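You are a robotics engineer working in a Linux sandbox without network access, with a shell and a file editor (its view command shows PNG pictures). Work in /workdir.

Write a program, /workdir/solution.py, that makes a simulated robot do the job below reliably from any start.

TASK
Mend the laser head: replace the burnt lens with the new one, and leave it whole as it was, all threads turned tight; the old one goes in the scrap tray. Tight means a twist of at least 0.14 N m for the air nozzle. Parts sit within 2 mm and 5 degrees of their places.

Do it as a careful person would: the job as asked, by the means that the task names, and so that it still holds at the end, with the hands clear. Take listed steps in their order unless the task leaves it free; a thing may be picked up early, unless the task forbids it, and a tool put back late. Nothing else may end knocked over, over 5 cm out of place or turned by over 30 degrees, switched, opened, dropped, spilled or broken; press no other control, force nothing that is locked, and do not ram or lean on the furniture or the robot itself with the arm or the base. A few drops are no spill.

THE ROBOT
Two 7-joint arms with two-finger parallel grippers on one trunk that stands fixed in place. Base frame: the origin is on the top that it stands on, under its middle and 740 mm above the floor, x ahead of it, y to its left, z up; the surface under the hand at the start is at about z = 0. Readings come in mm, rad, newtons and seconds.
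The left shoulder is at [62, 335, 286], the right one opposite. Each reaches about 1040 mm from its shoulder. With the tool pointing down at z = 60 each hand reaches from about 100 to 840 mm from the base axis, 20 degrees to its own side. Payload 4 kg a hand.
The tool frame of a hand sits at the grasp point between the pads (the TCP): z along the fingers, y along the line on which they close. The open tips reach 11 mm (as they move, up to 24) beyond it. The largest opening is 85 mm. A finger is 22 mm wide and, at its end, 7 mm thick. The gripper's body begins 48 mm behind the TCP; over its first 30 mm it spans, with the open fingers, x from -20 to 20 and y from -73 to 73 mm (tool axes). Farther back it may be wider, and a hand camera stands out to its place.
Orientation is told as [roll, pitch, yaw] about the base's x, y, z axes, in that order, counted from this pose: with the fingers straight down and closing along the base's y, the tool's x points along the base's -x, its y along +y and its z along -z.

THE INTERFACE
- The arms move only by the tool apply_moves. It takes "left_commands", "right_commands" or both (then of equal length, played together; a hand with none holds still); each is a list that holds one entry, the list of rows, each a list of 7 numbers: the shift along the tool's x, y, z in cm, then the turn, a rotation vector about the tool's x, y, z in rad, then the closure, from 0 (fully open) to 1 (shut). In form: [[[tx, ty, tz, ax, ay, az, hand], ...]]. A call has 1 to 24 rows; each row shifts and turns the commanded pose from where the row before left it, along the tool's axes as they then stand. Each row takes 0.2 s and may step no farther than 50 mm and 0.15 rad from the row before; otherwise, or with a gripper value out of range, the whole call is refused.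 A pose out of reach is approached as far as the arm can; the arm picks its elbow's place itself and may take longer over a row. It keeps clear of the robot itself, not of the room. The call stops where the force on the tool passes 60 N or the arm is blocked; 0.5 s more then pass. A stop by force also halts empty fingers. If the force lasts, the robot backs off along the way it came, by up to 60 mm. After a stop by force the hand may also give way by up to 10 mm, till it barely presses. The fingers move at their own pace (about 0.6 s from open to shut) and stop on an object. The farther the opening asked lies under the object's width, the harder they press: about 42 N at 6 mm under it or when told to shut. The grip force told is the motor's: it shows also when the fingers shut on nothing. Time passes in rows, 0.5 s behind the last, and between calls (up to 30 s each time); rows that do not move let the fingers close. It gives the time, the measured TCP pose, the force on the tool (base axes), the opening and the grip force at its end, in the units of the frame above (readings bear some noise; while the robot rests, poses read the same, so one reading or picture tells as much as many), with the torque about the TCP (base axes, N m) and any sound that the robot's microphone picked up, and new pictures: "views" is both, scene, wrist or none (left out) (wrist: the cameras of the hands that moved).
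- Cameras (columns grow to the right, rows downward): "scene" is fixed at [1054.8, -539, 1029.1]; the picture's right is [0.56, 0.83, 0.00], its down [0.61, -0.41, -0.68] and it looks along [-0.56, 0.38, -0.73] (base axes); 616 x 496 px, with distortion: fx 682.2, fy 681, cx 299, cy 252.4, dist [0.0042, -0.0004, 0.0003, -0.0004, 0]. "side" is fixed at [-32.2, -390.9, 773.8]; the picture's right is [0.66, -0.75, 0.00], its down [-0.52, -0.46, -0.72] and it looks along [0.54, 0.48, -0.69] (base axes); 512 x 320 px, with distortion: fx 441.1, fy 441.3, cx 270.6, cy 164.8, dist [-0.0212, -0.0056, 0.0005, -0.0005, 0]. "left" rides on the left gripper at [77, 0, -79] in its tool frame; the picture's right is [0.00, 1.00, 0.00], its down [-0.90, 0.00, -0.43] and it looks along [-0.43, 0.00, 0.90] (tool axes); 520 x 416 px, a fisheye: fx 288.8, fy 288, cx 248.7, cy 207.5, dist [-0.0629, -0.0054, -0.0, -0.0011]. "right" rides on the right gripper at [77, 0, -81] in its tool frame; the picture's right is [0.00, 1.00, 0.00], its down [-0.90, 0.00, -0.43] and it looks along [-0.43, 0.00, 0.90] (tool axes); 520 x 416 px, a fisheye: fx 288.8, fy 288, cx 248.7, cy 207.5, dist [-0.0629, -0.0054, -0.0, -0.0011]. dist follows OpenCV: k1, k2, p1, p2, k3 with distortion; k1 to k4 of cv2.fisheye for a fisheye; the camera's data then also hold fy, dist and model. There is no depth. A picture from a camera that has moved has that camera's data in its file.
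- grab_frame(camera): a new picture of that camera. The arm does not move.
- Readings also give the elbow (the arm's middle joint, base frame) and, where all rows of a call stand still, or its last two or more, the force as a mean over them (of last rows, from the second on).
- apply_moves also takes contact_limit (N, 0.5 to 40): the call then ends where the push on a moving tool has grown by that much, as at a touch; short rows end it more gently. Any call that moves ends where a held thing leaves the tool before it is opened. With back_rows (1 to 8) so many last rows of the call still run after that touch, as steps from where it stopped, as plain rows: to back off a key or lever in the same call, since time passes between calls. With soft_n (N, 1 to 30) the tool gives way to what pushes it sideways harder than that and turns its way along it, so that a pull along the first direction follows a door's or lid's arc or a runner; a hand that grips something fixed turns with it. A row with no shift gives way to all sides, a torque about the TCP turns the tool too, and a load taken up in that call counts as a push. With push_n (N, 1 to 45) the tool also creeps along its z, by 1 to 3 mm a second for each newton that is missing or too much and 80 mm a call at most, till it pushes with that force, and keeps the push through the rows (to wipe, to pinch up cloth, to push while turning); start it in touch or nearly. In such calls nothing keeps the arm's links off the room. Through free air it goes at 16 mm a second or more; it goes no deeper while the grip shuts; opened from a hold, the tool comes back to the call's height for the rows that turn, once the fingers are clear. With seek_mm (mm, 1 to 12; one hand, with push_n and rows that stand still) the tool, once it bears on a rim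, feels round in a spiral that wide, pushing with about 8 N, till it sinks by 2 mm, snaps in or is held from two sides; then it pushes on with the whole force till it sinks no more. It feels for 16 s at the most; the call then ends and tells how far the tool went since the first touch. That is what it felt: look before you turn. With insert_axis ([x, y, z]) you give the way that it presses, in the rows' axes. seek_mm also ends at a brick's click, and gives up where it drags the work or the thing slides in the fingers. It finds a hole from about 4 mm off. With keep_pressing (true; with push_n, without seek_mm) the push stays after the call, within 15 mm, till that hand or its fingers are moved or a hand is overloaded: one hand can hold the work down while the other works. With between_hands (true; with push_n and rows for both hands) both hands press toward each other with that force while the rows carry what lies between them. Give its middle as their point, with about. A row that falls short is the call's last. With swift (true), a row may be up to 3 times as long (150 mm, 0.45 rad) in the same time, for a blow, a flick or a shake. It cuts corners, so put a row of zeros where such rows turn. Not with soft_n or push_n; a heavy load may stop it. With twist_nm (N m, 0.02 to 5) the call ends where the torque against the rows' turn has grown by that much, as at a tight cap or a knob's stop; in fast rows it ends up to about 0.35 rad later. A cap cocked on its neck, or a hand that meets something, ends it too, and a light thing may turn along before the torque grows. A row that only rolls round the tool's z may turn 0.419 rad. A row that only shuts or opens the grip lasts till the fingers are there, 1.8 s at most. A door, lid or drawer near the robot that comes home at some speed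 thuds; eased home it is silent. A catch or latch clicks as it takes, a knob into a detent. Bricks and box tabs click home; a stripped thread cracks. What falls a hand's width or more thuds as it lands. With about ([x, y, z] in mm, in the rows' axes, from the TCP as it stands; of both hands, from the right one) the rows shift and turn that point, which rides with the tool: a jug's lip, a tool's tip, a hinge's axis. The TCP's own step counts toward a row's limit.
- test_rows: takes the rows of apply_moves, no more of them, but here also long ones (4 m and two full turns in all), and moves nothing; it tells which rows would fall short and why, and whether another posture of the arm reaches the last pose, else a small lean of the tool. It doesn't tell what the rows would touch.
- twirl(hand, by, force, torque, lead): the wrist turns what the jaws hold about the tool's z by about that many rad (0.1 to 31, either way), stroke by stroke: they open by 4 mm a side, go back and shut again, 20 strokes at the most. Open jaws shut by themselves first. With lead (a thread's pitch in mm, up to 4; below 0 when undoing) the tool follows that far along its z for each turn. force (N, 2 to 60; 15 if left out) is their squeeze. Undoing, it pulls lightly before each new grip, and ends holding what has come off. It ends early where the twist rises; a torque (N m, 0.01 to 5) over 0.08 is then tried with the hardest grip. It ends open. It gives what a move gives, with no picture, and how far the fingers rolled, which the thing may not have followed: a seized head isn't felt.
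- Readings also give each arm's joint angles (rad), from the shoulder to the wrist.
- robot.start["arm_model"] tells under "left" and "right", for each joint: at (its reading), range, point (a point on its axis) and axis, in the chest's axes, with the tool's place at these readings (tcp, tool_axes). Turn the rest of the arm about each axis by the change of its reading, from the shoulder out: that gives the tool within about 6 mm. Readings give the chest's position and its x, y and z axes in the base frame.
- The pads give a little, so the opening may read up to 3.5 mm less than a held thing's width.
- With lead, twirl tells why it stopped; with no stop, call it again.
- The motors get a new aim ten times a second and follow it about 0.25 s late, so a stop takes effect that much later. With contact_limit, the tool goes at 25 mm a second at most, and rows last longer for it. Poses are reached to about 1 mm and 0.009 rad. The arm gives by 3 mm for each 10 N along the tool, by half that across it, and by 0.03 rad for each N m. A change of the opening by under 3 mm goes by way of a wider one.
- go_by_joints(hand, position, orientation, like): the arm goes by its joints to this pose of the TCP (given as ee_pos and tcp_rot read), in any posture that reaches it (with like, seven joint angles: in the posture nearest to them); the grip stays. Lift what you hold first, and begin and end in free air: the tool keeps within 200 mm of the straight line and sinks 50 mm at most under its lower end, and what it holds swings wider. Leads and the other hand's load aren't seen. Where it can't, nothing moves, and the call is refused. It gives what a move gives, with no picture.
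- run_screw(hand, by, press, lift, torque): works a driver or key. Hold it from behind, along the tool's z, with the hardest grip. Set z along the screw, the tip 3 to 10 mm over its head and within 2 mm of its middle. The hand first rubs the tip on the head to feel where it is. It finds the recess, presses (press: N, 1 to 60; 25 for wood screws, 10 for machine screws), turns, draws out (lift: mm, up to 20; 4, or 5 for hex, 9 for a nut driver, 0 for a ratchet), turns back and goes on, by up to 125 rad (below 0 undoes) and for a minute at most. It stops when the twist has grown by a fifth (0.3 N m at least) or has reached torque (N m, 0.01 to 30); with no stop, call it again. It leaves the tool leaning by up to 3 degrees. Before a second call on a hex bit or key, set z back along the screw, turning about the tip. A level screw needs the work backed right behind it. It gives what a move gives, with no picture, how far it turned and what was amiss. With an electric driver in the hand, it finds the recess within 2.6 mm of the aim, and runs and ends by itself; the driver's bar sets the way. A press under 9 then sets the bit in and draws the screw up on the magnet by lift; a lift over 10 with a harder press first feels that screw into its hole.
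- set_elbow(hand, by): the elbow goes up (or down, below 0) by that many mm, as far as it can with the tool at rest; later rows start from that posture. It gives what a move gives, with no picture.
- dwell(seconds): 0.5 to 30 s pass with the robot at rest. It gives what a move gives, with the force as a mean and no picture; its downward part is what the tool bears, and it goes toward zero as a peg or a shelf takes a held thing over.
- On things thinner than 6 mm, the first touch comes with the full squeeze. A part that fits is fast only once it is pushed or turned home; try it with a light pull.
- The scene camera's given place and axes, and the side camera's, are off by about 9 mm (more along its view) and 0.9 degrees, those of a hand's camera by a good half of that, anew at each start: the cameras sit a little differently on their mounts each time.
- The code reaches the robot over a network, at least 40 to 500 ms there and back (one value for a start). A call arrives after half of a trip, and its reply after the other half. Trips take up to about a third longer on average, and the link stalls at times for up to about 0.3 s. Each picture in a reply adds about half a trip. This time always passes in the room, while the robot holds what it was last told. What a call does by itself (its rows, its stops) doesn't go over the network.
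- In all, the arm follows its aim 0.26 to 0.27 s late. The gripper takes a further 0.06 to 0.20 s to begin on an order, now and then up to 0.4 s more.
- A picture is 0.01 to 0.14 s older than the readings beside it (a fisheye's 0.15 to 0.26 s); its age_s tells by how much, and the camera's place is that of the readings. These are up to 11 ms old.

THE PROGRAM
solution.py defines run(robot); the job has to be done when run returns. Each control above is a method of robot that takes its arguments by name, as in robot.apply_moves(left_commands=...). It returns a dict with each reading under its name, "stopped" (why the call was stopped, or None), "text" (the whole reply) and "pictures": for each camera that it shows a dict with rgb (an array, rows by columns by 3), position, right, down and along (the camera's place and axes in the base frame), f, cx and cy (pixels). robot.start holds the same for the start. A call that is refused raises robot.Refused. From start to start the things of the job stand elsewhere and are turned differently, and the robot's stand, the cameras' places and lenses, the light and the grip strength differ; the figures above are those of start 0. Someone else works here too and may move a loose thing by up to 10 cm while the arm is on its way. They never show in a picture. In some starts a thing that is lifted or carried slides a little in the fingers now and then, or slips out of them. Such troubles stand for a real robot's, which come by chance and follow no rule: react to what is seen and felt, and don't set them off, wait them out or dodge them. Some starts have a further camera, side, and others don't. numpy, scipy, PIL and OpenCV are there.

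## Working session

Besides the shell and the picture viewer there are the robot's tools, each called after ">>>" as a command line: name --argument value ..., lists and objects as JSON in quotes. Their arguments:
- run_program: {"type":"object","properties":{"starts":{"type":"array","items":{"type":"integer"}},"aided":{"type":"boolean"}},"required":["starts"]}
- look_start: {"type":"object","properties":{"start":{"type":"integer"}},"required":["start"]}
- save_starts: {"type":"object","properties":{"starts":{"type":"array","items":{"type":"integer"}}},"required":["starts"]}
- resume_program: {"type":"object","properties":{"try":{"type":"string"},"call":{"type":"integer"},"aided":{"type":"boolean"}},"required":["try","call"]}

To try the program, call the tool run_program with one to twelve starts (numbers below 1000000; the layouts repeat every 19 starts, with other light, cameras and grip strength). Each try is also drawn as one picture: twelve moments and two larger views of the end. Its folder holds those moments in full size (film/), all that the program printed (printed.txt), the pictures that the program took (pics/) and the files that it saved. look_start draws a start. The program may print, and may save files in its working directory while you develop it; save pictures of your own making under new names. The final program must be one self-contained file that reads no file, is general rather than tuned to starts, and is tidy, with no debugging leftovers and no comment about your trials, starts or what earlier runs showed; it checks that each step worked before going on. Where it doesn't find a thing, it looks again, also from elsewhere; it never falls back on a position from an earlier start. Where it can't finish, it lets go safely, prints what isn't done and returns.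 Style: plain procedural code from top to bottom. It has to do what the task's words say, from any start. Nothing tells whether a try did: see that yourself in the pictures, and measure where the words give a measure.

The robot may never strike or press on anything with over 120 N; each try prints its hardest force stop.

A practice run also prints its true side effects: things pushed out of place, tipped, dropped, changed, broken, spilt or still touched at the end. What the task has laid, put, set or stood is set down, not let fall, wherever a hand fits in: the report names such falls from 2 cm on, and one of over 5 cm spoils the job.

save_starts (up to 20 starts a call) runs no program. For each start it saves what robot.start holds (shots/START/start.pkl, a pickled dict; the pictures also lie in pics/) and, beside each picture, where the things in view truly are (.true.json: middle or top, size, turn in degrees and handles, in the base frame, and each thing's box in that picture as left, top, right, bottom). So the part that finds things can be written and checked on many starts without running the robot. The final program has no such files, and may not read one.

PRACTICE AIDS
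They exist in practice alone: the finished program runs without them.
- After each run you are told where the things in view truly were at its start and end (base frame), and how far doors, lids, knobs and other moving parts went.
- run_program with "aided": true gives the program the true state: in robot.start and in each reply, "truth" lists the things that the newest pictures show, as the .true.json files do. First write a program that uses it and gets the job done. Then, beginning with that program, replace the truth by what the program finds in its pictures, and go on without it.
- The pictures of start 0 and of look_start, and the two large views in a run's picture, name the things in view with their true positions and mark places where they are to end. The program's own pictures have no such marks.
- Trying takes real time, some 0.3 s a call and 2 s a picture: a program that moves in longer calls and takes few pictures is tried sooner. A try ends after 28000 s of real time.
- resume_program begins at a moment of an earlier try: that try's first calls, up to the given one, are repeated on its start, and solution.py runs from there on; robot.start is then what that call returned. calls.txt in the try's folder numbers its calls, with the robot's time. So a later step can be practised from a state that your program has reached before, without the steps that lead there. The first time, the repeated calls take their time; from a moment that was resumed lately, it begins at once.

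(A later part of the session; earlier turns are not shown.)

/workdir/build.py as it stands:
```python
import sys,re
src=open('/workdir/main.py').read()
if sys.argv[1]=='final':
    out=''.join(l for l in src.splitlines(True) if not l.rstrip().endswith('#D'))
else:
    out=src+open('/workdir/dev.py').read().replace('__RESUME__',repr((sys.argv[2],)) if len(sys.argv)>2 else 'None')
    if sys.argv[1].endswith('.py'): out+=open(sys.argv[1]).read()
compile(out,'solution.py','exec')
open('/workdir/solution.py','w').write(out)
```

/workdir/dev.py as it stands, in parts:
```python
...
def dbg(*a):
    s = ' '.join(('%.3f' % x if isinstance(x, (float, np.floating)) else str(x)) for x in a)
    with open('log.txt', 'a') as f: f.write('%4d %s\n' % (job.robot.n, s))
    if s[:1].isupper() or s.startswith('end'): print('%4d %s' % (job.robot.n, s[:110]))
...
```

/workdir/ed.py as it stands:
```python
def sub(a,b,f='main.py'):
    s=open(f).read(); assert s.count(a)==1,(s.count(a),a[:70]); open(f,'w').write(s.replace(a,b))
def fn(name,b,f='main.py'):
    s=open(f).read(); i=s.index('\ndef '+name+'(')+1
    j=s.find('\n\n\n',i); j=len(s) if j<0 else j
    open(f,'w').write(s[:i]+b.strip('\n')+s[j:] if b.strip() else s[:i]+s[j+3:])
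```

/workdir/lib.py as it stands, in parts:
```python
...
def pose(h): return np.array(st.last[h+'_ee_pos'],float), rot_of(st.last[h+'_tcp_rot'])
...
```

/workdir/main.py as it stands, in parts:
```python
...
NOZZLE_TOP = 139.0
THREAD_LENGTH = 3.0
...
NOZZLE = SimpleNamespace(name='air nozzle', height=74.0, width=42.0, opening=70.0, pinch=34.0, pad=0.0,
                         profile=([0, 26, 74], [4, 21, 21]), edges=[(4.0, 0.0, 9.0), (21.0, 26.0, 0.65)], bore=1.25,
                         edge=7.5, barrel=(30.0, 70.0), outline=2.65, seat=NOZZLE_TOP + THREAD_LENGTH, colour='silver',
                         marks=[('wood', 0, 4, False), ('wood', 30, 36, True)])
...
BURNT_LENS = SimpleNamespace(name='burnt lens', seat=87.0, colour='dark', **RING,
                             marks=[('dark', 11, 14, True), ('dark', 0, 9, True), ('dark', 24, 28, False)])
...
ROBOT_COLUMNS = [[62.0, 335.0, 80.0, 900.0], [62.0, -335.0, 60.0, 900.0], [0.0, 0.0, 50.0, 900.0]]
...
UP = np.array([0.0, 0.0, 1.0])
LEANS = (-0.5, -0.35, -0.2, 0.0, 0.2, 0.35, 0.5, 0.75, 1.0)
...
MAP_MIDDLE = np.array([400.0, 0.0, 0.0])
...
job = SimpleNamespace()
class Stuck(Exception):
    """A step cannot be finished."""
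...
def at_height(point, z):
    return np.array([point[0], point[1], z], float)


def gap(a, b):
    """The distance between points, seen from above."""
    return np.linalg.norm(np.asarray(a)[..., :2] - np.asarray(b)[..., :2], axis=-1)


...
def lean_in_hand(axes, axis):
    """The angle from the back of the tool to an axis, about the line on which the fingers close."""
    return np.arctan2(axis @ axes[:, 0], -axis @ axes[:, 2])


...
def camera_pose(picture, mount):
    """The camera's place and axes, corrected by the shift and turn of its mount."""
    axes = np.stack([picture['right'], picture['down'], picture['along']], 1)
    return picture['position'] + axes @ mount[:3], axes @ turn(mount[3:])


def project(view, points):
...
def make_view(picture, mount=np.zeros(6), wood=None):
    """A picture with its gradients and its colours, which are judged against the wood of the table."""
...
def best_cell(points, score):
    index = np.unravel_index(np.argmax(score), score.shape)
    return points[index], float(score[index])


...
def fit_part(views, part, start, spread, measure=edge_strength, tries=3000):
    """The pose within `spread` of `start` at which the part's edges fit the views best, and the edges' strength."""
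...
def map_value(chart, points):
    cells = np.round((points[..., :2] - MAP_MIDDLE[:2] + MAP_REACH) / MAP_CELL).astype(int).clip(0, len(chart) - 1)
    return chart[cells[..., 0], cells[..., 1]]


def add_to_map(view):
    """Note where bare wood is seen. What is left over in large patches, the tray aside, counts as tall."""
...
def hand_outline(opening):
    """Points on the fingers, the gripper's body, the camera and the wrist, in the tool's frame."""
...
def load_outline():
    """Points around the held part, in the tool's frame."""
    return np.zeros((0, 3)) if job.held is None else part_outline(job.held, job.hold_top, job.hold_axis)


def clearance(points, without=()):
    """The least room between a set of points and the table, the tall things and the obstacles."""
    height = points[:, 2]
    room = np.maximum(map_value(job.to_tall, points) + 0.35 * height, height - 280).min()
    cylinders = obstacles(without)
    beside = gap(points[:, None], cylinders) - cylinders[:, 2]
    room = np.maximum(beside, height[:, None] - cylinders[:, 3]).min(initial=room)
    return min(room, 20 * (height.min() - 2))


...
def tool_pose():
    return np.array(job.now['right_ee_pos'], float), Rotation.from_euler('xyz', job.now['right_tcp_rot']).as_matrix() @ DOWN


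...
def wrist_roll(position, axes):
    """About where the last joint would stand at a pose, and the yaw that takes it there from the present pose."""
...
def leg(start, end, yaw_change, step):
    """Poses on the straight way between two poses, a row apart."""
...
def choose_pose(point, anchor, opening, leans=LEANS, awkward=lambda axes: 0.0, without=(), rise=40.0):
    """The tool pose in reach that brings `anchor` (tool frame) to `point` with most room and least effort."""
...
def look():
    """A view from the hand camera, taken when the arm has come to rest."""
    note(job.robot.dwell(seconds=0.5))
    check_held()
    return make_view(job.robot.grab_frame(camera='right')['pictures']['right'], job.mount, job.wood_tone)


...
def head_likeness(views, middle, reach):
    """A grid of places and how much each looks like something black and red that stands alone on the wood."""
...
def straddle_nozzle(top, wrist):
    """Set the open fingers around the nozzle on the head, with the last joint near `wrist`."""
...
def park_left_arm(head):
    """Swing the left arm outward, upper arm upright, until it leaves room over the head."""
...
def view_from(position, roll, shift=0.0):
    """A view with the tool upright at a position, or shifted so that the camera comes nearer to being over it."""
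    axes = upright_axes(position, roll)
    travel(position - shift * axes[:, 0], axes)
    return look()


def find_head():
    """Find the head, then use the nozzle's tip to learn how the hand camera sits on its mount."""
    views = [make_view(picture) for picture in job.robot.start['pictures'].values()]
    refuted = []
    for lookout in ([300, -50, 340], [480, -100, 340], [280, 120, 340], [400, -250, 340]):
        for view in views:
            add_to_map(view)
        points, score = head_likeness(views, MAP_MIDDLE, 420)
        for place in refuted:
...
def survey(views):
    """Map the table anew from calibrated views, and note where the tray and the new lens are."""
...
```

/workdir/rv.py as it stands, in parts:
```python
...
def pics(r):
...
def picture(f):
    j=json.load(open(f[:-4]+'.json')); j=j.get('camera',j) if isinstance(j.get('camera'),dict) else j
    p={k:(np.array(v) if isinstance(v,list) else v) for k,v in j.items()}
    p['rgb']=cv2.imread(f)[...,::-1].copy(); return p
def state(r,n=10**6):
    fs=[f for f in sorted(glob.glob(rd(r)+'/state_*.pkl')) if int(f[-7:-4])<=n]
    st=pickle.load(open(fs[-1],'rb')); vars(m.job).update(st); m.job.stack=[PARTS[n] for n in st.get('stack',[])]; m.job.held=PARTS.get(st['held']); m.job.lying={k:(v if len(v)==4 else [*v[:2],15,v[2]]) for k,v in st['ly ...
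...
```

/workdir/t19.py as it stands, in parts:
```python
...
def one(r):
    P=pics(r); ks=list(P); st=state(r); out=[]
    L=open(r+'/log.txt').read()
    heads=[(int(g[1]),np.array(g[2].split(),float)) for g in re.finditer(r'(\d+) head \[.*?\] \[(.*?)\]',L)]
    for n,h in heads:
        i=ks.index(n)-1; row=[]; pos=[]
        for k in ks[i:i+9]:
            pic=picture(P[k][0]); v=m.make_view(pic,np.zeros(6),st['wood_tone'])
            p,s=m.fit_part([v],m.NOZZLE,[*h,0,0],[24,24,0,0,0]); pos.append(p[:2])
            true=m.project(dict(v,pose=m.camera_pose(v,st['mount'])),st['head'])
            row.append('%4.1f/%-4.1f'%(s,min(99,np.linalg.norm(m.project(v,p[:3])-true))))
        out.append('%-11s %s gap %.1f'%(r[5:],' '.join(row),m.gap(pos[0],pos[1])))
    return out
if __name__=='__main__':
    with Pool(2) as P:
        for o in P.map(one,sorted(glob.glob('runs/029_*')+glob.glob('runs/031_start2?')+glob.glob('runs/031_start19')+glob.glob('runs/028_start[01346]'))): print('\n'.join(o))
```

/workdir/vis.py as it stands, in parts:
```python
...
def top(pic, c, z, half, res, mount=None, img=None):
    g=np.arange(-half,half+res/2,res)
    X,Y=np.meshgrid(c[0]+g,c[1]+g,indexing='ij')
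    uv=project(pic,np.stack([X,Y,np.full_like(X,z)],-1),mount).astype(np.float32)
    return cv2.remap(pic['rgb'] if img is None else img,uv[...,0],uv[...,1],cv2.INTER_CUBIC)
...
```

```bash
cd /workdir && head -50 runs/031_start23/log.txt | cut -c1-230; head -40 runs/031_start23/trace.txt | cut -c1-200
```

```text
   0 == find the laser head t 0.000 real 0
   1 left [357.7, 241.9, 450.8] [62.0, 335.9, 706.6] None
   8 head [336. -20.   0.] [320. -12. 139.]
  29   residuals [  0.01   0.09  -1.14   0.08   1.93   1.42   0.02  -0.6    0.25   0.07 -40.9  -11.86   0.02  -0.01]
  29 calibrated [321.48 -13.12 139.  ] [-2.33 -2.06  2.89] [-17.07  15.69  -6.93] 2.398
  33 left [366.4, 384.5, 449.2] [55.6, 334.5, 705.9] stopped (left hand): the arm was blocked (forearm on something outside); the commanded pose is now the measured one
  40 head [444. 148.   0.] [444. 140. 139.]
  61   residuals [-35.68   0.09  66.38   0.06  38.44  -0.    -0.31 -65.08  -1.1   21.91  -0.05  -0.08  14.19  -0.05]
  61 calibrated [444.96 150.41 139.  ] [ -4.64 -37.4  -50.95] [-208.77   -8.68  113.56] 65.081
  65 left [368.6, 384.5, 450.4] [61.3, 334.0, 708.0] None
  72 head [332. -12.   0.] [320. -12. 139.]
  93   residuals [-0.03 -0.18  0.21  0.01 -0.06  0.07 -0.11 -0.28 -0.13  0.11  0.09 -0.02  0.08  0.24]
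  93 calibrated [321.11 -13.5  139.  ] [-0.88 -0.19  3.79] [-6.54  4.68 13.09] 0.255
 102   roll 3.026 3.022 None -0.030 [320.9 -13.3 109.6] [0.7, 0.3, 0.2] j7 -0.016 [26.3, 10.4, 532.4]
 105   residuals [-0.04 -0.58 -0.05  0.21 -0.14 -0.08 -0.24 -0.08  0.02  0.53  0.22  0.03  0.26  0.07 -0.26 -0.11  0.94  0.  ]
 105 calibrated [321.19 -13.44 139.  ] [-0.69 -0.85  4.42] [-10.22   3.28  11.81] 0.585
 105   tray [585.19 -66.58] [ 83.25 121.83] 83.367 9016.000
 105   survey [486.19  43.78  17.     0.     0.  ] 8.966 0.793
 105 == take the air nozzle off t 151.000 real 155
 107   roll 1.683 1.692 None 0.000 [322.1 -13.3 109.4] [-0.1, -0.4, -0.2] j7 -1.538 [20.5, 69.4, 425.3]
 109   grip air nozzle 41.400 25.200 hold [ -0.16   0.   -33.9 ] 0.002 [-0.9, -0.6, 0.8]
 110   roll -0.600 -0.603 None 0.010 [321.7 -13.7 105.2] [2.8, -1.5, 0.1] j7 -0.960 [14.1, 57.4, 446.3]
 111   roll -2.800 -2.804 None -0.020 [321.5 -12.3 105.6] [1.3, 2.1, -2.4] j7 0.539 [226.3, -198.5, 650.5]
 113   roll 2.234 2.232 None 0.010 [320.9 -13.2 105.7] [0.2, 0.0, -0.3] j7 -0.534 [29.5, 13.4, 526.5]
 115   grip air nozzle 40.800 22.300 hold [ -0.13   0.   -33.74] -0.007 [1.6, 1.9, 0.1]
 116   roll -3.400 -3.407 None 0.030 [321.7 -13.  106.2] [0.3, 1.6, 3.3] j7 1.075 [361.2, -281.0, 575.1]
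 118   roll 2.773 2.773 None 0.030 [320.8 -13.6 105.7] [0.0, -0.6, -0.5] j7 -0.220 [89.1, -73.5, 619.9]
 120   grip air nozzle 41.300 25.600 hold [ -0.41   0.   -33.98] -0.000 [-0.2, 2.6, 0.2]
 121   roll -3.400 -3.402 None 0.050 [321.4 -13.1 106.8] [0.1, 0.9, 2.9] j7 1.611 [387.3, -288.5, 554.0]
 123   roll 3.316 3.320 None 0.000 [321.  -13.6 105.9] [-0.4, -0.2, 0.6] j7 0.093 [41.6, -14.6, 561.5]
 125   grip air nozzle 41.800 25.000 hold [ -0.13   0.   -34.52] -0.002 [-0.5, 2.3, 0.9]
 126   roll -3.400 -3.402 None -0.040 [321.9 -12.8 106.7] [-2.7, 2.7, 0.2] j7 1.684 [388.3, -289.0, 546.6]
 128   roll 3.391 3.393 None -0.010 [320.9 -13.8 106.7] [-0.7, -0.6, -0.5] j7 0.099 [43.7, -12.2, 561.7]
 131   grip air nozzle 41.000 23.500 hold [ -0.04   0.   -33.67] 0.003 [0.5, 1.2, -0.6]
 132   roll -3.400 -3.401 None 0.040 [321.7 -13.  108. ] [-0.5, 2.2, 0.8] j7 1.700 [388.0, -291.6, 548.6]
 134   roll 3.400 3.409 None -0.010 [321.6 -14.1 107.8] [-0.4, 0.6, 0.3] j7 0.110 [42.8, -15.1, 562.2]
 138   grip air nozzle 41.600 25.200 hold [  0.16   0.   -34.21] 0.003 [0.2, 0.0, -0.5]
 139   roll -2.230 -2.229 None 0.030 [322.  -13.1 107.8] [-0.6, 0.2, -0.2] j7 1.936 [113.0, -103.1, 634.8]
 140   pull [-0.3 -0.1  9.6] [0.1, -0.3, -1.6] None
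 144   hold air nozzle [  0.   0. -34.] shift [ 0.25 -0.49 -0.  ] lean -0.011 edge 12.519
 145   pose [ 332.39 -128.31   40.  ] yaw -2.443 tilt [ 0. -0.] cost 1.279 rank 0
 149   set down -0.423 0.700
 151 == take the air ring off t 240.800 real 254
 152   pose [321.19 -13.44 125.5 ] yaw -2.443 tilt [ 0. -0.] cost 0.003 rank 0
 156   is_at air ring [ 0.72 -0.41  0.  ] edge 8.250 colour 1.000
 162   grip air ring 30.100 24.800 hold [ 0.16 -0.   14.6 ] 0.000 [0.2, -0.8, 0.2]
 165   pose [207.9    7.88  38.1 ] yaw -2.269 tilt [ 0. -0.] cost 0.087 rank 0
 169   set down -0.042 -0.600
 171 == take the spacer off t 268.600 real 285
 172   pose [321.19 -13.44 113.5 ] yaw -2.269 tilt [ 0. -0.] cost 0.002 rank 0
1 go_by  {'hand': 'left', 'position': [357.72115243925316, 242.0, 450.0], 'orientation': [0.0, 0.0, 0.3953073459846025], 'like': [0.30469265401539747, 0.0, 0.0, 1.4, 0.0, 1.74, 2.45]} t 2.8 p [345.8, 
2 apply 9  t 5.2 p [336.7, -19.0, 300.3] r [-0.002, -0.004, -0.667] F [-0.4, -0.7, -0.7] Tz -0.02 w 85.5 j7 1.564 el 689.8 
3 dwell  {'seconds': 0.5} t 6.3 p [336.7, -19.5, 300.9] r [0.0, -0.002, -0.667] F [0.1, -0.1, 0.8] Tz 0.02 w 85.5 j7 1.566 el 689.8 
4 pic {'new lens': ([487.0, 46.0, 9.0], 0), 'air nozzle': ([322.0, -13.0, 102.0], 0), 'head scrap': (None, None), 'leaflet': ([469.0, 222.0, 133.0], 0), 'scrap tray': ([592.0, -67.0, 11.0], 0)}
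5 apply 24  t 12.0 p [336.4, -19.7, 299.3] r [0.0, -0.003, 2.578] F [0.2, 0.1, 0.4] Tz 0.0 w 85.5 j7 -1.33 el 687.7 
6 apply 2  t 13.0 p [335.7, -20.5, 300.3] r [-0.002, 0.002, 2.456] F [-0.1, 0.6, 0.0] Tz -0.01 w 85.5 j7 -1.452 el 693.2 
7 dwell  {'seconds': 0.5} t 14.1 p [335.7, -20.5, 300.3] r [0.0, 0.002, 2.456] F [-0.5, -0.1, 0.6] Tz 0.0 w 85.5 j7 -1.452 el 693.2 
8 pic {}
9 apply 5  t 16.0 p [289.8, 17.4, 239.9] r [0.002, 0.002, 2.349] F [0.2, 0.1, 0.3] Tz 0.02 w 85.5 j7 -1.681 el 683.9 
10 dwell  {'seconds': 0.5} t 17.1 p [289.8, 16.9, 239.9] r [0.0, 0.0, 2.351] F [-0.2, 0.4, 0.1] Tz 0.03 w 85.5 j7 -1.679 el 683.9 
11 pic {}
12 apply 5  t 19.0 p [321.1, -12.4, 178.3] r [0.002, 0.002, 2.321] F [-0.1, -0.5, 0.4] Tz 0.0 w 85.5 j7 -1.573 el 675.7 
13 dwell  {'seconds': 0.5} t 20.1 p [321.1, -12.5, 178.2] r [0.0, 0.002, 2.321] F [-0.6, 0.4, -0.2] Tz 0.01 w 85.5 j7 -1.573 el 675.7 
14 pic {}
15 apply 14  t 23.7 p [284.5, -45.5, 177.4] r [-0.003, -0.004, -2.379] F [0.5, -0.5, -0.6] Tz -0.02 w 85.5 j7 -0.15 el 689.5 
16 dwell  {'seconds': 0.5} t 24.8 p [284.7, -45.7, 177.4] r [-0.005, -0.002, -2.382] F [-0.4, -0.2, 0.3] Tz 0.0 w 85.5 j7 -0.15 el 689.5 
17 pic {}
18 apply 4  t 26.5 p [319.5, -13.2, 177.3] r [0.004, -0.002, -2.25] F [0.2, -0.4, 0.2] Tz 0.0 w 85.5 j7 -0.012 el 672.9 
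19 dwell  {'seconds': 0.5} t 27.6 p [319.6, -13.2, 177.2] r [0.004, 0.0, -2.25] F [-0.6, 0.0, 0.5] Tz 0.0 w 85.5 j7 -0.012 el 672.9 
20 pic {}
21 apply 14  t 31.2 p [319.8, -11.2, 179.6] r [0.004, 0.0, -0.637] F [0.1, 0.2, -0.9] Tz -0.02 w 85.5 j7 1.403 el 667.3 
22 dwell  {'seconds': 0.5} t 32.3 p [319.7, -11.1, 179.6] r [0.003, -0.002, -0.639] F [-0.1, 0.7, -0.1] Tz -0.03 w 85.5 j7 1.401 el 667.3 
23 pic {}
24 apply 4  t 34.0 p [374.2, -37.2, 178.3] r [-0.005, 0.005, -0.441] F [-0.4, -0.3, -0.4] Tz 0.01 w 85.5 j7 1.731 el 663.6 
25 dwell  {'seconds': 0.5} t 35.1 p [373.9, -37.1, 178.7] r [-0.005, 0.004, -0.443] F [-0.1, 0.4, -0.4] Tz -0.03 w 85.5 j7 1.73 el 663.6 
26 pic {}
27 apply 5  t 36.9 p [320.9, -13.3, 248.9] r [0.0, 0.0, -0.434] F [0.5, 0.7, -0.2] Tz -0.01 w 85.5 j7 1.646 el 682.8 
28 dwell  {'seconds': 0.5} t 38.0 p [321.2, -13.4, 248.9] r [0.0, 0.0, -0.434] F [-0.4, -0.2, 0.6] Tz 0.0 w 85.5 j7 1.648 el 682.8 
29 pic {}
30 apply 17  t 44.0 p [299.0, -49.2, 339.2] r [-0.002, 0.005, -2.098] F [-0.1, 0.3, 0.4] Tz -0.02 w 85.5 j7 0.133 el 703.5 
31 dwell  {'seconds': 0.5} t 45.1 p [299.1, -49.2, 339.1] r [-0.002, 0.003, -2.096] F [-0.2, 0.2, -0.2] Tz -0.01 w 85.5 j7 0.134 el 703.5 
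32 pic {}
33 go_by  {'hand': 'left', 'position': [363.28225968350677, 408.0, 450.0], 'orientation': [0.0, 0.0, 0.9377164100847035], 'like': [-0.23771641008470357, 0.0, 0.0, 1.4, 0.0, 1.74, 2.45]} t 47.8 p [299.
34 apply 14  t 51.5 p [441.7, 148.1, 300.9] r [0.003, 0.004, -0.606] F [-0.1, 0.2, -0.3] Tz -0.03 w 85.5 j7 1.484 el 574.0 
35 dwell  {'seconds': 0.5} t 52.6 p [441.9, 147.9, 301.3] r [0.005, 0.004, -0.606] F [0.5, 0.1, -0.7] Tz 0.01 w 85.5 j7 1.484 el 572.9 
36 pic {}
37 apply 24  t 58.3 p [446.5, 147.6, 300.3] r [0.001, 0.004, 2.592] F [-1.0, -0.3, -0.4] Tz -0.05 w 85.5 j7 -1.422 el 579.9 
38 apply 1  t 59.1 p [444.2, 148.1, 300.1] r [0.002, 0.003, 2.596] F [0.3, 0.0, -0.1] Tz -0.01 w 85.5 j7 -1.422 el 579.5 
39 dwell  {'seconds': 0.5} t 60.2 p [444.4, 148.0, 300.3] r [0.002, 0.003, 2.596] F [0.3, 0.5, 1.3] Tz -0.01 w 85.5 j7 -1.422 el 579.5 
40 pic {}
```

```bash
cd /workdir && grep -v "pose \[" runs/031_start24/log.txt | sed -n '60,200p' | cut -c1-190 | grep -E "==|grip |SLIP|OVERT|set down|MISHAP|SLID|fallen"
```

```text
 171   set down -1.323 0.500
 177 == fit the new lens t 301.700 real 318
 190   grip new lens 29.900 35.200 hold [ 0.41  0.   15.  ] -0.000 [-0.6, 0.5, 0.2]
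 205 == fit the spacer t 343.800 real 357
 218   grip spacer 29.800 42.700 hold [-0.09  0.   15.5 ] 0.002 [0.2, 0.7, 0.4]
 234 == fit the air ring t 384.100 real 409
 238   fallen [336.71 -56.27  15.     1.44  -0.63] 3.429
 245   grip air ring 29.700 42.800 hold [-3.84  0.   17.33] -1.224 [-0.1, -0.2, 0.3]
 250   set down -0.302 1.300
 252 == see where the parts are t 419.800 real 442
 263 == fit the air ring t 433.200 real 454
 267   fallen [282.65  35.95  15.    -0.63  -1.44] 3.318
 275   grip air ring 29.500 43.100 hold [-4.47 -0.   17.97] -1.370 [0.3, 0.1, 0.9]
 280   set down 0.036 0.600
 282 == see where the parts are t 465.900 real 488
 293 == fit the air ring t 479.500 real 501
 297   fallen [290.42  33.47  15.    -1.54   0.33] 3.294
 304   grip air ring 29.500 43.300 hold [-4.46 -0.   19.4 ] -1.372 [0.7, 1.0, -0.4]
 310   set down -0.182 0.300
 312 == see where the parts are t 516.500 real 538
 323 == fit the air ring t 529.200 real 552
 327   fallen [293.03  19.14  15.     1.24   0.97] 3.400
 334   grip air ring 29.800 35.300 hold [-3.73 -0.   16.08] -0.820 [0.9, 0.5, 0.4]
 339   set down 0.308 0.100
 341 == see where the parts are t 563.400 real 584
 352 == fit the air ring t 576.900 real 597
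 356   fallen [282.17  20.53  15.     0.76  -1.37] 3.404
 363   grip air ring 29.300 43.200 hold [-4.23  0.   16.84] -1.070 [-0.5, 0.9, 0.4]
 368   set down -0.087 0.000
 370 == see where the parts are t 609.700 real 630
 381 == fit the air ring t 623.200 real 642
 385   fallen [282.19  31.28  15.    -1.19  -1.02] 3.552
 395   grip air ring 29.100 43.100 hold [-4.27 -0.   18.72] -1.370 [0.5, 0.6, 1.2]
 400   set down 1.800 0.700
 402 == see where the parts are t 658.300 real 675
 413 == fit the air ring t 671.500 real 686
 417   fallen [297.85  31.16  15.    -1.02   1.19] 3.568
 424   grip air ring 29.700 42.700 hold [-3.83  0.   16.45] -0.827 [-0.6, -0.6, 0.7]
 429   set down 0.098 0.600
 431 == see where the parts are t 705.200 real 713
 442 == fit the air ring t 719.200 real 724
 446   fallen [290.24  17.44  15.     1.37   0.77] 3.364
 453   grip air ring 30.000 35.800 hold [-3.34  0.   15.21] -0.820 [0.2, 0.0, -0.7]
 459   set down -2.881 0.300
 461 == see where the parts are t 756.100 real 751
 472 == fit the air ring t 769.700 real 761
 485   grip air ring 29.500 43.200 hold [ 0.17  0.   15.3 ] -0.005 [0.6, -0.5, 0.9]
 497 == fit the air nozzle t 806.000 real 795
 510   grip air nozzle 41.300 42.500 hold [  0.37   0.   -34.1 ] 0.002 [0.5, 0.2, 0.1]
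 522 == turn the air nozzle tight t 847.400 real 832
 526   grip air nozzle 40.600 42.200 hold [ -0.15  -0.   -33.8 ] -0.006 [-0.2, -0.1, 0.2]
 531   grip air nozzle 41.200 35.300 hold [  0.27  -0.   -33.56] 0.003 [0.0, -0.5, 0.3]
 539   grip air nozzle 40.500 43.400 hold [ -0.54  -0.   -33.22] 0.000 [0.1, -0.3, -0.3]
 544   grip air nozzle 41.700 43.100 hold [ -0.24  -0.   -33.08] 0.000 [-0.8, 0.1, 0.9]
 550   grip air nozzle 40.900 42.900 hold [  0.17   0.   -33.44] -0.003 [1.0, -0.3, 0.6]
 555   grip air nozzle 41.700 35.300 hold [ -0.19  -0.   -34.09] 0.004 [-0.6, -1.6, 1.4]
```

```bash
cd /workdir && cat > t20.py <<'EOF'
from rv import *
from multiprocessing import Pool
m.dbg=lambda *a:None
cv2.setNumThreads(1)
def one(r):
    P=pics(r); ks=list(P); st=state(r); out=[]
    L=open(r+'/log.txt').read()
    heads=[(int(g[1]),np.array(g[2].split(),float)) for g in re.finditer(r'(\d+) head \[(.*?)\]',L)]
    for n,h in heads:
        i=ks.index(n)-1
        high=[m.make_view(picture(P[k][0]),np.zeros(6),None) for k in ks[i:i+2]]
        p,s=m.best_cell(*m.head_likeness(high,h,44))
        pts,sc=m.head_likeness(high,h,300); sc[m.gap(pts,st['head'])<70]=0
        q,t=m.best_cell(pts,sc)
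        out.append('%-11s like %.3f  other %.3f at %s'%(r[5:],s,t,q[:2]))
    return out
if __name__=='__main__':
    with Pool(2) as P:
        for o in P.map(one,sorted(glob.glob('runs/029_*')+glob.glob('runs/031_*')+glob.glob('runs/028_start[01346]'))): print('\n'.join(o))
EOF
python t20.py
```

```text
028_start0  like 0.058  other 0.063 at [308. 132.]
028_start1  like 0.065  other 0.032 at [24. 16.]
028_start3  like 0.050  other 0.048 at [420. 148.]
028_start4  like 0.043  other 0.065 at [460. 160.]
028_start6  like 0.055  other 0.061 at [424.  48.]
029_start10 like 0.065  other 0.057 at [436. 132.]
029_start11 like 0.050  other 0.026 at [192.  48.]
029_start12 like 0.051  other 0.063 at [576. 116.]
029_start14 like 0.059  other 0.061 at [520. 304.]
029_start15 like 0.059  other 0.050 at [348.  96.]
029_start16 like 0.056  other 0.065 at [496. 116.]
029_start17 like 0.060  other 0.046 at [412. 220.]
029_start17 like 0.059  other 0.046 at [412. 220.]
029_start17 like 0.061  other 0.046 at [408. 220.]
029_start2  like 0.060  other 0.052 at [504. 308.]
029_start5  like 0.065  other 0.048 at [-20. -16.]
029_start7  like 0.055  other 0.067 at [480. 292.]
029_start8  like 0.051  other 0.055 at [412. 184.]
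029_start9  like 0.061  other 0.057 at [404. 116.]
031_start11 like 0.050  other 0.026 at [192.  48.]
031_start14 like 0.060  other 0.061 at [520. 304.]
031_start16 like 0.057  other 0.064 at [496. 116.]
031_start17 like 0.060  other 0.046 at [412. 220.]
031_start19 like 0.067  other 0.058 at [304. 128.]
031_start20 like 0.047  other 0.024 at [452. 168.]
031_start21 like 0.060  other 0.050 at [500. 308.]
031_start22 like 0.033  other 0.052 at [436. 136.]
031_start23 like 0.060  other 0.061 at [452. 148.]
031_start23 like 0.037  other 0.037 at [444. 140.]
031_start23 like 0.062  other 0.061 at [452. 152.]
031_start24 like 0.034  other 0.042 at [  0. -12.]
031_start25 like 0.061  other 0.065 at [428.  56.]
031_start26 like 0.053  other 0.066 at [484. 284.]
```

```bash
cd /workdir && cat > e6.py <<'EOF'
from ed import *
fn('calibrate','''
def calibrate(views, tip, mount, reach):
    """Fit the nozzle's tip and the camera's mount to views from several sides; also tell whether these agree."""
    views = [dict(view, pose=camera_pose(view, mount)) for view in views]
    fits = [fit_part([view], NOZZLE, [*tip, 0, 0], [reach, reach, 0, 0, 0]) for view in views]
    seen = [project(view, pose[:3]) for view, (pose, _) in zip(views, fits)]

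    def errors(values):
        point = at_height(values, tip[2])
        pixels = [project(dict(view, pose=camera_pose(view, values[2:])), point) for view in views]
        return np.concatenate([np.ravel(np.subtract(pixels, seen)) / 0.2, values[2:5] / 5, values[5:] / 0.009])

    values = [*tip[:2], *mount]
    for loss in ['soft_l1', 'cauchy'] if reach > 10 else ['soft_l1']:
        values = optimize.least_squares(errors, values, loss=loss, x_scale=[1] * 5 + [0.003] * 3).x
    misses = 0.2 * np.linalg.norm(errors(values)[:-6].reshape(-1, 2), axis=1)
    dbg('  misses', misses, 'strengths', np.array([fit[1] for fit in fits]), values[:5], values[5:] * 1000)  #D
    agreed = np.sort(misses)[-2] < 1.2 and np.median([strength for _, strength in fits]) > NOZZLE.edge + 1
    return at_height(values, tip[2]), values[2:], agreed
''')
fn('find_head','''
def measure_head(guess, high):
    """Use the nozzle's tip to learn where the head is and how the hand camera sits; tell whether that worked."""
    for side in (1.6, 1.2):
        low = [view_from(at_height(guess, z), side * way, shift) for z, way, shift in
               ((240, -1, 40), (178, -1, 0), (178, 0, 50), (178, 0, 0), (178, 1, 0), (178, 1, 60), (250, 1, 0))]
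        tip, mount, _ = calibrate(low, guess, np.zeros(6), 24.0)
        tip, mount, agreed = calibrate(low, tip, mount, 4.0)
        if agreed:
            for wrist in (1.6, -1.6):
                straddle_nozzle(tip + 5 * UP, wrist)
                low.append(look())
            job.head, job.mount, _ = calibrate(low, tip, mount, 4.0)
            survey([dict(view, pose=camera_pose(view, job.mount)) for view in high + low])
            return True
    return False


def find_head():
    """Go over the places that look most like the head until the nozzle shows at one of them."""
    views = [make_view(picture) for picture in job.robot.start['pictures'].values()]
    refuted = []
    for lookout in ([300, -50, 340], [480, -100, 340], [280, 120, 340], [400, -250, 340]):
        for view in views:
            add_to_map(view)
        points, score = head_likeness(views, MAP_MIDDLE, 420)
        for place in refuted:
            score[gap(points, place) < 60] *= 0.3
        for column in ROBOT_COLUMNS:
            score[gap(points, column) < column[2] + 70] = 0
        place = best_cell(points, score)[0]
        park_left_arm(place)
        high = [view_from(place + 300 * UP, roll) for roll in (1.6, -1.6)]
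        job.wood_tone = high[0]['wood tone']
        guess = at_height(best_cell(*head_likeness(high, place, 44))[0], NOZZLE_TOP)
        strength = np.mean([fit_part([view], NOZZLE, [*guess, 0, 0], [24, 24, 0, 0, 0])[1] for view in high])
        dbg('head', place, guess, strength)  #D
        if strength > 8.8 - 0.3 * len(refuted) and measure_head(guess, high):
            return
        refuted.append(place)
        views += [high[0], view_from(np.array(lookout, float), 0.0)]
    raise Stuck('the laser head was not found')
''')
sub("map_value(job.to_tall, points) + 0.35 * height, height - 280)","map_value(job.to_tall, points) + 0.35 * np.minimum(height, 100), height - 280)")
EOF
grep -n "job.head" main.py | head -20; grep -n "to_tall" main.py; cat runs/031_start22/printed.txt | cut -c1-160 | tail -20
```

```text
257:    return fit * np.where(gap(middle[:, 0], job.head) < 64, 0.8, 1.0)
316:    if job.head is not None and 'head' not in without:
317:        found += [[*job.head[:2], 42, 62], [*job.head[:2], 22, stack_top()]]
365:             115 - gap(points, job.head), 340 - reach, reach - 640]
371:    cost = gap(points, job.head) + 10 * sum(np.maximum(lack, 0) for lack in lacks)
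584:    for middle, radius in ((guess, 120.0), (job.head, 220.0)):
665:    share *= in_the_open(view, part, points) & (gap(points, middle) <= reach) & (gap(points, job.head) > 36)
680:    match *= in_the_open(view, part, points) & (gap(points, job.head) > (60 if part is NOZZLE else 30))
698:    for point, distance in lookouts(job.lying.get(part.name, job.head)):
718:    for point, distance in lookouts(job.head if job.tray is None else job.tray.mean(0)):
931:    top = at_height(job.head, part.seat)
963:    top = at_height(job.head, part.seat)
1004:    return at_height(job.head, NOZZLE_TOP + THREAD_LENGTH * np.clip(job.undone / THREAD_ANGLE, 0, 1))
1106:        job.head = at_height(best_cell(*head_likeness(high, place, 44))[0], NOZZLE_TOP)
1107:        dbg('head', place, job.head)  #D
1108:        low = [view_from(at_height(job.head, z), roll, shift) for z, roll, shift in
1110:        tip, mount, error = calibrate(low, job.head)
1113:            job.head, job.mount = tip, mount
1117:            tip, mount, error = calibrate(low, job.head, mount)
1119:            job.head, job.mount = tip, mount
306:    job.to_tall = (ndimage.distance_transform_edt(~tall) - ndimage.distance_transform_edt(tall)) * MAP_CELL
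353:    room = np.maximum(map_value(job.to_tall, points) + 0.35 * height, height - 280).min()
364:    lacks = [45 - ndimage.distance_transform_edt(job.bare) * MAP_CELL, 110 - job.to_tall,
586:            if map_value(job.to_tall, point) > 0 and 250 < gap(point, RIGHT_SHOULDER) < 720:
639:        free &= map_value(job.to_tall, on_ray) > 0
 125 STOP stopped in row 8 (right hand): the held thing left the tool; the commanded pose is now the measured one
 125 SLIPPED spacer [315.1  62.  168.6] 21.100
 125 MISHAP take the spacer off
 131 ON HEAD spacer None 0.000 0.000
 135 ON HEAD burnt lens [286.4  179.31  91.     0.     0.  ] 4.204 0.881
 220 OVERTURNED spacer
 242 ON HEAD new lens [287.06 178.41  91.     0.     0.  ] 6.909 0.959
 272 ON HEAD new lens [287.45 178.19  91.     0.     0.  ] 6.989 0.957
 293 STOP stopped in row 16 (right hand): the arm was blocked; the commanded pose is now the measured one
 293 TRAVEL SHORT [ 382.5  -175.63   54.07] [ 393.3 -170.8   73.1] stopped in row 16 (right hand): the arm was bloc
 306 ON HEAD new lens [287.68 178.37  91.     0.     0.  ] 7.030 0.948
 336 ON HEAD new lens [287.37 177.93  91.     0.     0.  ] 7.013 0.958
The laser head is mended.
 467 end t 734.100 real 708
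```

```bash
cd /workdir && cat >> e6.py <<'EOF'
sub("""        strength = np.mean([fit_part([view], NOZZLE, [*guess, 0, 0], [24, 24, 0, 0, 0])[1] for view in high])
""","""        strength = np.mean([fit_part([view], NOZZLE, [*guess, 0, 0], [24, 24, 0, 0, 0])[1] for view in high])
        for view in high:
            add_to_map(view)
""")
fn('route','''
def route(position, axes):
    """The lowest way up, across and down to a pose that keeps the hand and its load clear."""
    here, axes_here = tool_pose()
    outline = np.concatenate([hand_outline(job.now['right_grip_width']), load_outline()])
    yaw_change = wrist_roll(position, axes)[1]
    across = leg((at_height(here, 0.0), axes_here), (at_height(position, 0.0), axes), yaw_change, 15.0)
    points = np.concatenate([place + outline @ turned.T for place, turned in across])
    levels = np.arange(max(here[2], position[2]), max(here[2], position[2], 330) + 1, 15)
    level = levels[np.argmax([min(clearance(points + level * UP), 12.0) for level in levels])]
    start, end = (at_height(here, level), axes_here), (at_height(position, level), axes)
    step = 40.0 if job.held is None else 30.0
    return (leg((here, axes_here), start, 0.0, step) + leg(start, end, yaw_change, step)
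            + leg(end, (position, axes), 0.0, step))
''')
fn('grasp_pose','''
def lean_lacking(lean):
    """By how much a lean is beyond those that the hand can take over the table."""
    return np.abs(lean - np.clip(lean, LEANS[0], LEANS[-1]))


def grasp_pose(part, top, axis=UP, leans=LEANS, without=()):
    """A pose with the fingers closing across the part; one that is to be stood up is met from near its top."""
    def awkward(axes):
        lean = lean_in_hand(axes, axis)
        effort = 70 * abs(lean) if axis[2] == 1 else 250 * lean_lacking(lean)
        return 300 * abs(axes[:, 1] @ axis) + (0 if part is BURNT_LENS else effort)

    return choose_pose(top - part.pinch * axis, np.array([0.0, 0.0, part.pad]), part.opening, leans, awkward,
                       (part.name, *without))
''')
sub("""    choice = np.argmax((leans > LEANS[0] - 0.3) & (leans < LEANS[-1] + 0.3))
""","""    choice = np.argmax(lean_lacking(leans) < job.held.rights_itself)
""")
sub("""            barrel=(2.5, 9.5), outline=3.0)""","""            barrel=(2.5, 9.5), outline=3.0, rights_itself=0.45)""")
sub("""outline=2.65, seat=NOZZLE_TOP + THREAD_LENGTH, colour='silver',
                         marks=""","""outline=2.65, rights_itself=0.3,
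                         seat=NOZZLE_TOP + THREAD_LENGTH, colour='silver',
                         marks=""")
sub("""# A part is placed by the middle of its top. `pinch` is how far under its top it is gripped and `pad` how far beyond
# the TCP. `profile` gives depths under the top and the radii there. `edges` are circles (radius, depth, upward slope
# of the surface's normal), `bore` is the radius of a dark hole in the top, and `edge` the least strength with which
# they show. `marks` are rings seen from above (colour, inner radius, outer radius, whether the colour is there).
""","""# A part is placed by the middle of its top, and depths are counted from there.
#   seat: the height of its top when it is set on the head
#   pinch, pad: the depth at which it is gripped, and how far beyond the TCP that lies
#   rights_itself: the tilt from which it settles upright when let go
#   profile: depths and the radii there; barrel: the depths between which it is a plain cylinder
#   edges: circles (radius, depth, upward slope of the surface's normal); bore: the radius of a dark hole in the top
#   edge, outline: the least strength with which its circles show when it stands, and its outline when it lies
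#   marks: rings seen from above (colour, inner radius, outer radius, whether the colour is there)
""")
EOF
python e6.py && python -c "import main" && cat > t21.py <<'EOF'
from rv import *
from multiprocessing import Pool
m.dbg=lambda *a:None
cv2.setNumThreads(1)
def one(r):
    P=pics(r); ks=list(P); st=state(r); out=[]
    L=open(r+'/log.txt').read()
    heads=[(int(g[1]),np.array(g[2].split(),float)) for g in re.finditer(r'(\d+) head \[.*?\] \[(.*?)\]',L)]
    for n,h in heads:
        i=ks.index(n)+1
        low=[m.make_view(picture(P[k][0]),np.zeros(6),st['wood_tone']) for k in ks[i:i+7]]
        tip,mount,a=m.calibrate(low,h,np.zeros(6),24.)
        tip,mount,b=m.calibrate(low,tip,mount,4.)
        out.append('%-11s %s %s %s %s'%(r[5:],a,b,tip-st['head'],(mount-st['mount'])*[1,1,1,1e3,1e3,1e3]))
    return out
if __name__=='__main__':
    with Pool(2) as P:
        for o in P.map(one,sorted(glob.glob('runs/029_start1?')+glob.glob('runs/031_start2?'))): print('\n'.join(o))
EOF
python t21.py
```

```text
029_start10 True True [ 0.01 -0.06  0.  ] [ 0.14  0.    0.11  0.07 -0.93 -0.78]
029_start11 True True [0.01 0.06 0.  ] [-0.05 -0.2   0.04 -1.2   0.35 -0.83]
029_start12 True True [-0.01 -0.13  0.  ] [ 0.51  0.48 -0.31  2.35 -2.51 -3.95]
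029_start14 True True [-0.01 -0.03  0.  ] [ 0.24  0.08 -0.4   0.44 -1.24 -1.78]
029_start15 True True [-0.03 -0.01  0.  ] [-0.47  0.15 -0.16  0.69  2.67  3.08]
029_start16 True True [-0.07 -0.    0.  ] [ 0.21 -0.19  0.23 -0.74 -1.4  -1.97]
029_start17 True True [0.08 0.05 0.  ] [-0.31  0.66 -0.    3.89  1.72 -2.25]
029_start17 True True [-0.01 -0.02  0.  ] [-0.01 -0.01  0.06  0.14 -0.11  0.52]
029_start17 True True [-0.03  0.11  0.  ] [-0.06 -0.23  0.15 -1.28  0.52 -2.15]
031_start20 True True [0.05 0.07 0.  ] [ 0.2   0.   -0.2  -0.12 -1.28  0.47]
031_start21 True True [0.04 0.07 0.  ] [-0.01  0.14 -0.31  0.7   0.09 -0.6 ]
031_start22 True True [-0.02 -0.05  0.  ] [-0.57  0.36 -0.24  2.15  4.08  1.81]
031_start23 True True [-0.22  0.12  0.  ] [ 0.07  1.23  1.04  8.39  0.73 -1.71]
031_start23 False False [126.58 162.64   0.  ] [  -5.35  -30.32  -51.61 -174.9   -13.88  157.62]
031_start23 True True [-0.06 -0.08  0.  ] [-0.23  0.58 -0.5   3.6   1.37  1.21]
031_start24 True True [-0.04  0.05  0.  ] [ 0.28  0.37 -0.48  2.24 -1.95 -0.49]
031_start25 True True [-0.04  0.04  0.  ] [-0.07 -0.08 -0.15 -0.8   0.46  0.28]
031_start26 True True [ 0.01 -0.    0.  ] [-0.44  0.14 -0.46  0.64  3.38  2.01]
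```

```bash
cd /workdir && python - <<'EOF'
from ed import *
sub('''def calibrate(views, tip, mount, reach):
    """Fit the nozzle's tip and the camera's mount to views from several sides; also tell whether these agree."""
''','''def calibrate(views, tip, mount, rough=False):
    """Fit the nozzle's tip and the camera's mount to views from several sides; also tell whether these agree."""
    reach, losses = (24.0, ['soft_l1', 'cauchy']) if rough else (4.0, ['soft_l1'])
''')
sub("    for loss in ['soft_l1', 'cauchy'] if reach > 10 else ['soft_l1']:","    for loss in losses:")
sub("calibrate(low, guess, np.zeros(6), 24.0)","calibrate(low, guess, np.zeros(6), rough=True)")
sub("agreed = calibrate(low, tip, mount, 4.0)","agreed = calibrate(low, tip, mount)")
sub("_ = calibrate(low, tip, mount, 4.0)","_ = calibrate(low, tip, mount)")
EOF
ls runs/031_start24/state_2*; ls runs/031_start22/state_2*; python build.py dev /workdir/runs/031_start24/state_234.pkl
```

```text
runs/031_start24/state_205.pkl
runs/031_start24/state_234.pkl
runs/031_start24/state_252.pkl
runs/031_start24/state_263.pkl
runs/031_start24/state_282.pkl
runs/031_start24/state_293.pkl
runs/031_start22/state_210.pkl
runs/031_start22/state_236.pkl
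runs/031_start22/state_247.pkl
runs/031_start22/state_266.pkl
runs/031_start22/state_277.pkl
```

>>> resume_program --try "031_start24" --call 234 --aided true

```text
start 24: the program ran to its end; ended at 482 s after 147 calls; force stops 0; side effects: none; picture: runs/032_start24/film.png
truly, at the start (base frame, mm): new lens middle [163.0, 64.0, 9.0], turned 35.0 degrees; air nozzle middle [237.0, 128.0, 102.0], turned -96.0 degrees; head scrap top [183.0, -142.0, 4.0], turned -96.0 degrees; leaflet middle [503.0, 14.0, 133.0], turned -104.0 degrees; scrap tray middle [183.0, -142.0, 11.0], turned -96.0 degrees
truly, at the end (base frame, mm): new lens middle [237.0, 128.0, 79.0], turned 36.0 degrees; spacer ring middle [237.0, 128.0, 91.0], turned -96.0 degrees; air ring middle [289.0, 22.0, 9.0], turned -18.0 degrees; air nozzle middle [288.0, 233.0, 37.0], turned -95.0 degrees; burnt lens middle [184.0, -143.0, 13.0], turned -176.0 degrees; head scrap top [183.0, -142.0, 4.0], turned -96.0 degrees; scrap tray middle [183.0, -142.0, 11.0], turned -96.0 degrees; leaflet middle [503.0, 14.0, 133.0], turned -104.0 degrees
A try to see where the parts are failed: a place is out of reach.
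A try to see where the parts are failed: a place is out of reach.
A try to see where the parts are failed: a place is out of reach.
Not done: see where the parts are; fit the air ring; fit the air nozzle; turn the air nozzle tight.
 381 end t 481.400 real 85
```

```bash
cd /workdir && cut -c1-200 runs/032_start24/log.txt | head -30; cut -c1-220 runs/032_start24/trace.txt | head -32
```

```text
 234 == fit the air ring t 384.400 real 0
 235   pose [274.07 -23.97 170.  ] yaw 2.793 tilt [ 0. -0.] cost 0.000 rank 0
 238   see air ring [265.35 155.5   17.     0.     0.  ] edge 7.409 match 0.250
 238   fallen [336.68 -55.98  15.     1.43  -0.64] 3.468
 238   tray [ 188.66 -140.31] [111.47  90.07] 84.094 9728.000
 239   pose [335.41 -60.44  31.67] yaw 1.222 tilt [ 0.47 -0.17] cost 114.549 rank 0
 246   grip air ring 30.100 43.000 hold [ 3.29  0.   16.66] 1.072 [-0.4, -0.1, 0.7]
 248   pose [293.19   9.73  29.72] yaw -1.222 tilt [0.94 0.34] cost 77.925 rank 0
 252   set down -0.749 0.900
 254 == see where the parts are t 423.800 real 27
 296 == see where the parts are t 426.700 real 46
 338 == see where the parts are t 445.300 real 65
 381 end t 481.400 real 85
235 test every row is in reach
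236 apply 6  t 387.2 p [273.8, -23.2, 170.3] r [-0.005, 0.004, 2.792] F [0.3, -0.6, -0.6] Tz 0.0 w 48.7 j7 -1.145 el 683.8 
237 dwell  {'seconds': 0.5} t 388.5 p [274.2, -22.9, 170.1] r [-0.005, 0.005, 2.792] F [0.0, 0.2, 0.3] Tz 0.0 w 48.7 j7 -1.145 el 682.2 
238 pic {'new lens': ([237.0, 128.0, 79.0], 0), 'spacer ring': ([237.0, 128.0, 91.0], 0), 'air ring': ([339.0, -48.0, 15.0], 90), 'air nozzle': ([288.0, 233.0, 37.0], 0), 'burnt lens': ([184.0, -143.0, 13.0], 0), 'head s
239 test every row is in reach
240 apply 1  t 392.8 p [274.2, -22.9, 170.2] r [-0.005, 0.005, 2.792] F [-0.4, -0.1, -0.2] Tz 0.0 w 48.7 j7 -1.145 el 682.2 
241 apply 23  t 398.8 p [335.1, -62.4, 67.9] r [0.007, -0.497, 1.222] F [0.1, 0.1, -1.4] Tz -0.01 w 48.7 j7 -0.578 el 638.1 
242 apply 1  t 399.9 p [335.4, -59.9, 67.9] r [0.002, -0.504, 1.216] F [-0.3, -0.4, -1.0] Tz 0.0 w 48.7 j7 -0.562 el 633.0 
243 apply 8 {'contact_limit': 6.0} t 402.4 p [335.1, -61.2, 32.4] r [0.002, -0.504, 1.214] F [-0.9, -0.8, -0.1] Tz 0.01 w 47.8 j7 -0.412 el 597.2 
244 apply 1  t 403.4 p [335.1, -59.6, 32.1] r [-0.007, -0.501, 1.228] F [0.2, 0.3, 0.7] Tz 0.04 w 48.5 j7 -0.408 el 595.5 
245 apply 1  t 404.5 p [335.6, -60.8, 31.4] r [0.005, -0.499, 1.222] F [-0.3, -0.1, -0.7] Tz 0.02 w 48.5 j7 -0.424 el 596.7 
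246 apply 1  t 406.4 p [335.6, -61.0, 31.2] r [0.005, -0.499, 1.222] F [-0.4, -0.1, 0.7] Tz -0.02 w 30.1 j7 -0.422 el 596.7 
247 apply 3  t 407.9 p [335.5, -61.5, 57.0] r [0.005, -0.499, 1.22] F [-0.1, -0.6, -0.2] Tz -0.01 w 30.1 j7 -0.522 el 624.9 
248 test every row is in reach
249 apply 24  t 414.1 p [295.3, 8.2, 55.3] r [0.171, 0.96, -1.032] F [0.7, 0.2, -0.6] Tz -0.01 w 30.1 j7 -3.023 el 537.5 
250 apply 2  t 415.1 p [293.1, 8.7, 56.0] r [0.108, 0.985, -1.108] F [2.2, 0.6, -0.3] Tz 0.04 w 30.1 j7 -3.051 el 535.2 
251 apply 15 {'contact_limit': 4.0} t 418.7 p [292.5, 8.9, 23.7] r [0.112, 0.988, -1.105] F [0.6, 0.5, 1.1] Tz 0.0 w 30.1 j7 -2.969 el 500.3 stopped in row 13 (right hand): the force on the tool changed by as much as was
252 apply 4 {'contact_limit': 4.0} t 420.1 p [293.6, 8.8, 24.1] r [0.1, 0.984, -1.115] F [0.2, -0.9, 0.9] Tz -0.03 w 30.1 j7 -2.986 el 505.3 stopped in row 3 (right hand): the force on the tool changed by as much as was 
253 apply 1  t 421.4 p [292.8, 8.0, 23.7] r [0.098, 0.984, -1.117] F [-0.4, 0.0, 0.2] Tz 0.01 w 47.6 j7 -2.983 el 502.0 
254 apply 4  t 423.8 p [292.2, 7.5, 63.0] r [0.112, 0.986, -1.105] F [0.7, 0.1, 0.0] Tz 0.01 w 47.6 j7 -3.058 el 540.0 
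255 apply 1  t 424.9 p [292.4, 7.5, 63.5] r [0.113, 0.986, -1.105] F [0.2, -0.9, -0.2] Tz 0.01 w 47.6 j7 -3.06 el 536.8 
256 apply 4  t 426.7 p [292.4, 7.6, 62.5] r [0.113, 0.986, -1.105] F [-0.6, -0.3, 0.1] Tz -0.03 w 47.6 j7 -3.056 el 537.2 
257 test right hand would fall short: row 1, 2, 3, 4, 5, 6, 7, 8, 9, 10, 11, 12 (row 1: joint 7 at its end (1 is at the shoulder); short by 23.0 mm and 0.017 r
258 test right hand would fall short: row 1, 2, 3, 4, 5, 6, 7, 8, 9, 10, 11 (row 1: joint 7 at its end (1 is at the shoulder); short by 23.0 mm and 0.017 rad; 
259 test right hand would fall short: row 1, 2, 3, 4, 5, 6, 7, 8 (row 1: joint 7 at its end (1 is at the shoulder); short by 60.0 mm and 0.017 rad; another pos
260 test right hand would fall short: row 1, 2, 3, 4, 5, 6, 7, 8 (row 1: joint 7 at its end (1 is at the shoulder); short by 23.0 mm and 0.017 rad; another pos
261 test right hand would fall short: row 1, 2, 3, 4, 5, 6, 7 (row 1: joint 7 at its end (1 is at the shoulder); short by 23.0 mm and 0.017 rad; another postur
262 test right hand would fall short: row 1, 2, 3, 4, 5, 6 (row 1: joint 7 at its end (1 is at the shoulder); short by 60.0 mm and 0.017 rad; another posture o
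263 test right hand would fall short: row 1, 2, 3, 4, 5, 6, 14, 15, 16 (row 1: joint 7 at its end (1 is at the shoulder); short by 23.0 mm and 0.017 rad; anoth
264 test right hand would fall short: row 1, 2, 3, 4, 5, 12, 13, 14, 15, 16, 17, 18 (row 1: joint 7 at its end (1 is at the shoulder); short by 60.0 mm and 0.0
265 test right hand would fall short: row 1, 2, 3, 4, 5, 12, 13, 14, 15, 16, 17, 18, 19 (row 1: joint 7 at its end (1 is at the shoulder); short by 60.0 mm and
266 test right hand would fall short: row 1, 2, 3, 4, 5 (row 1: joint 7 at its end (1 is at the shoulder); short by 23.0 mm and 0.017 rad; another posture of t
```

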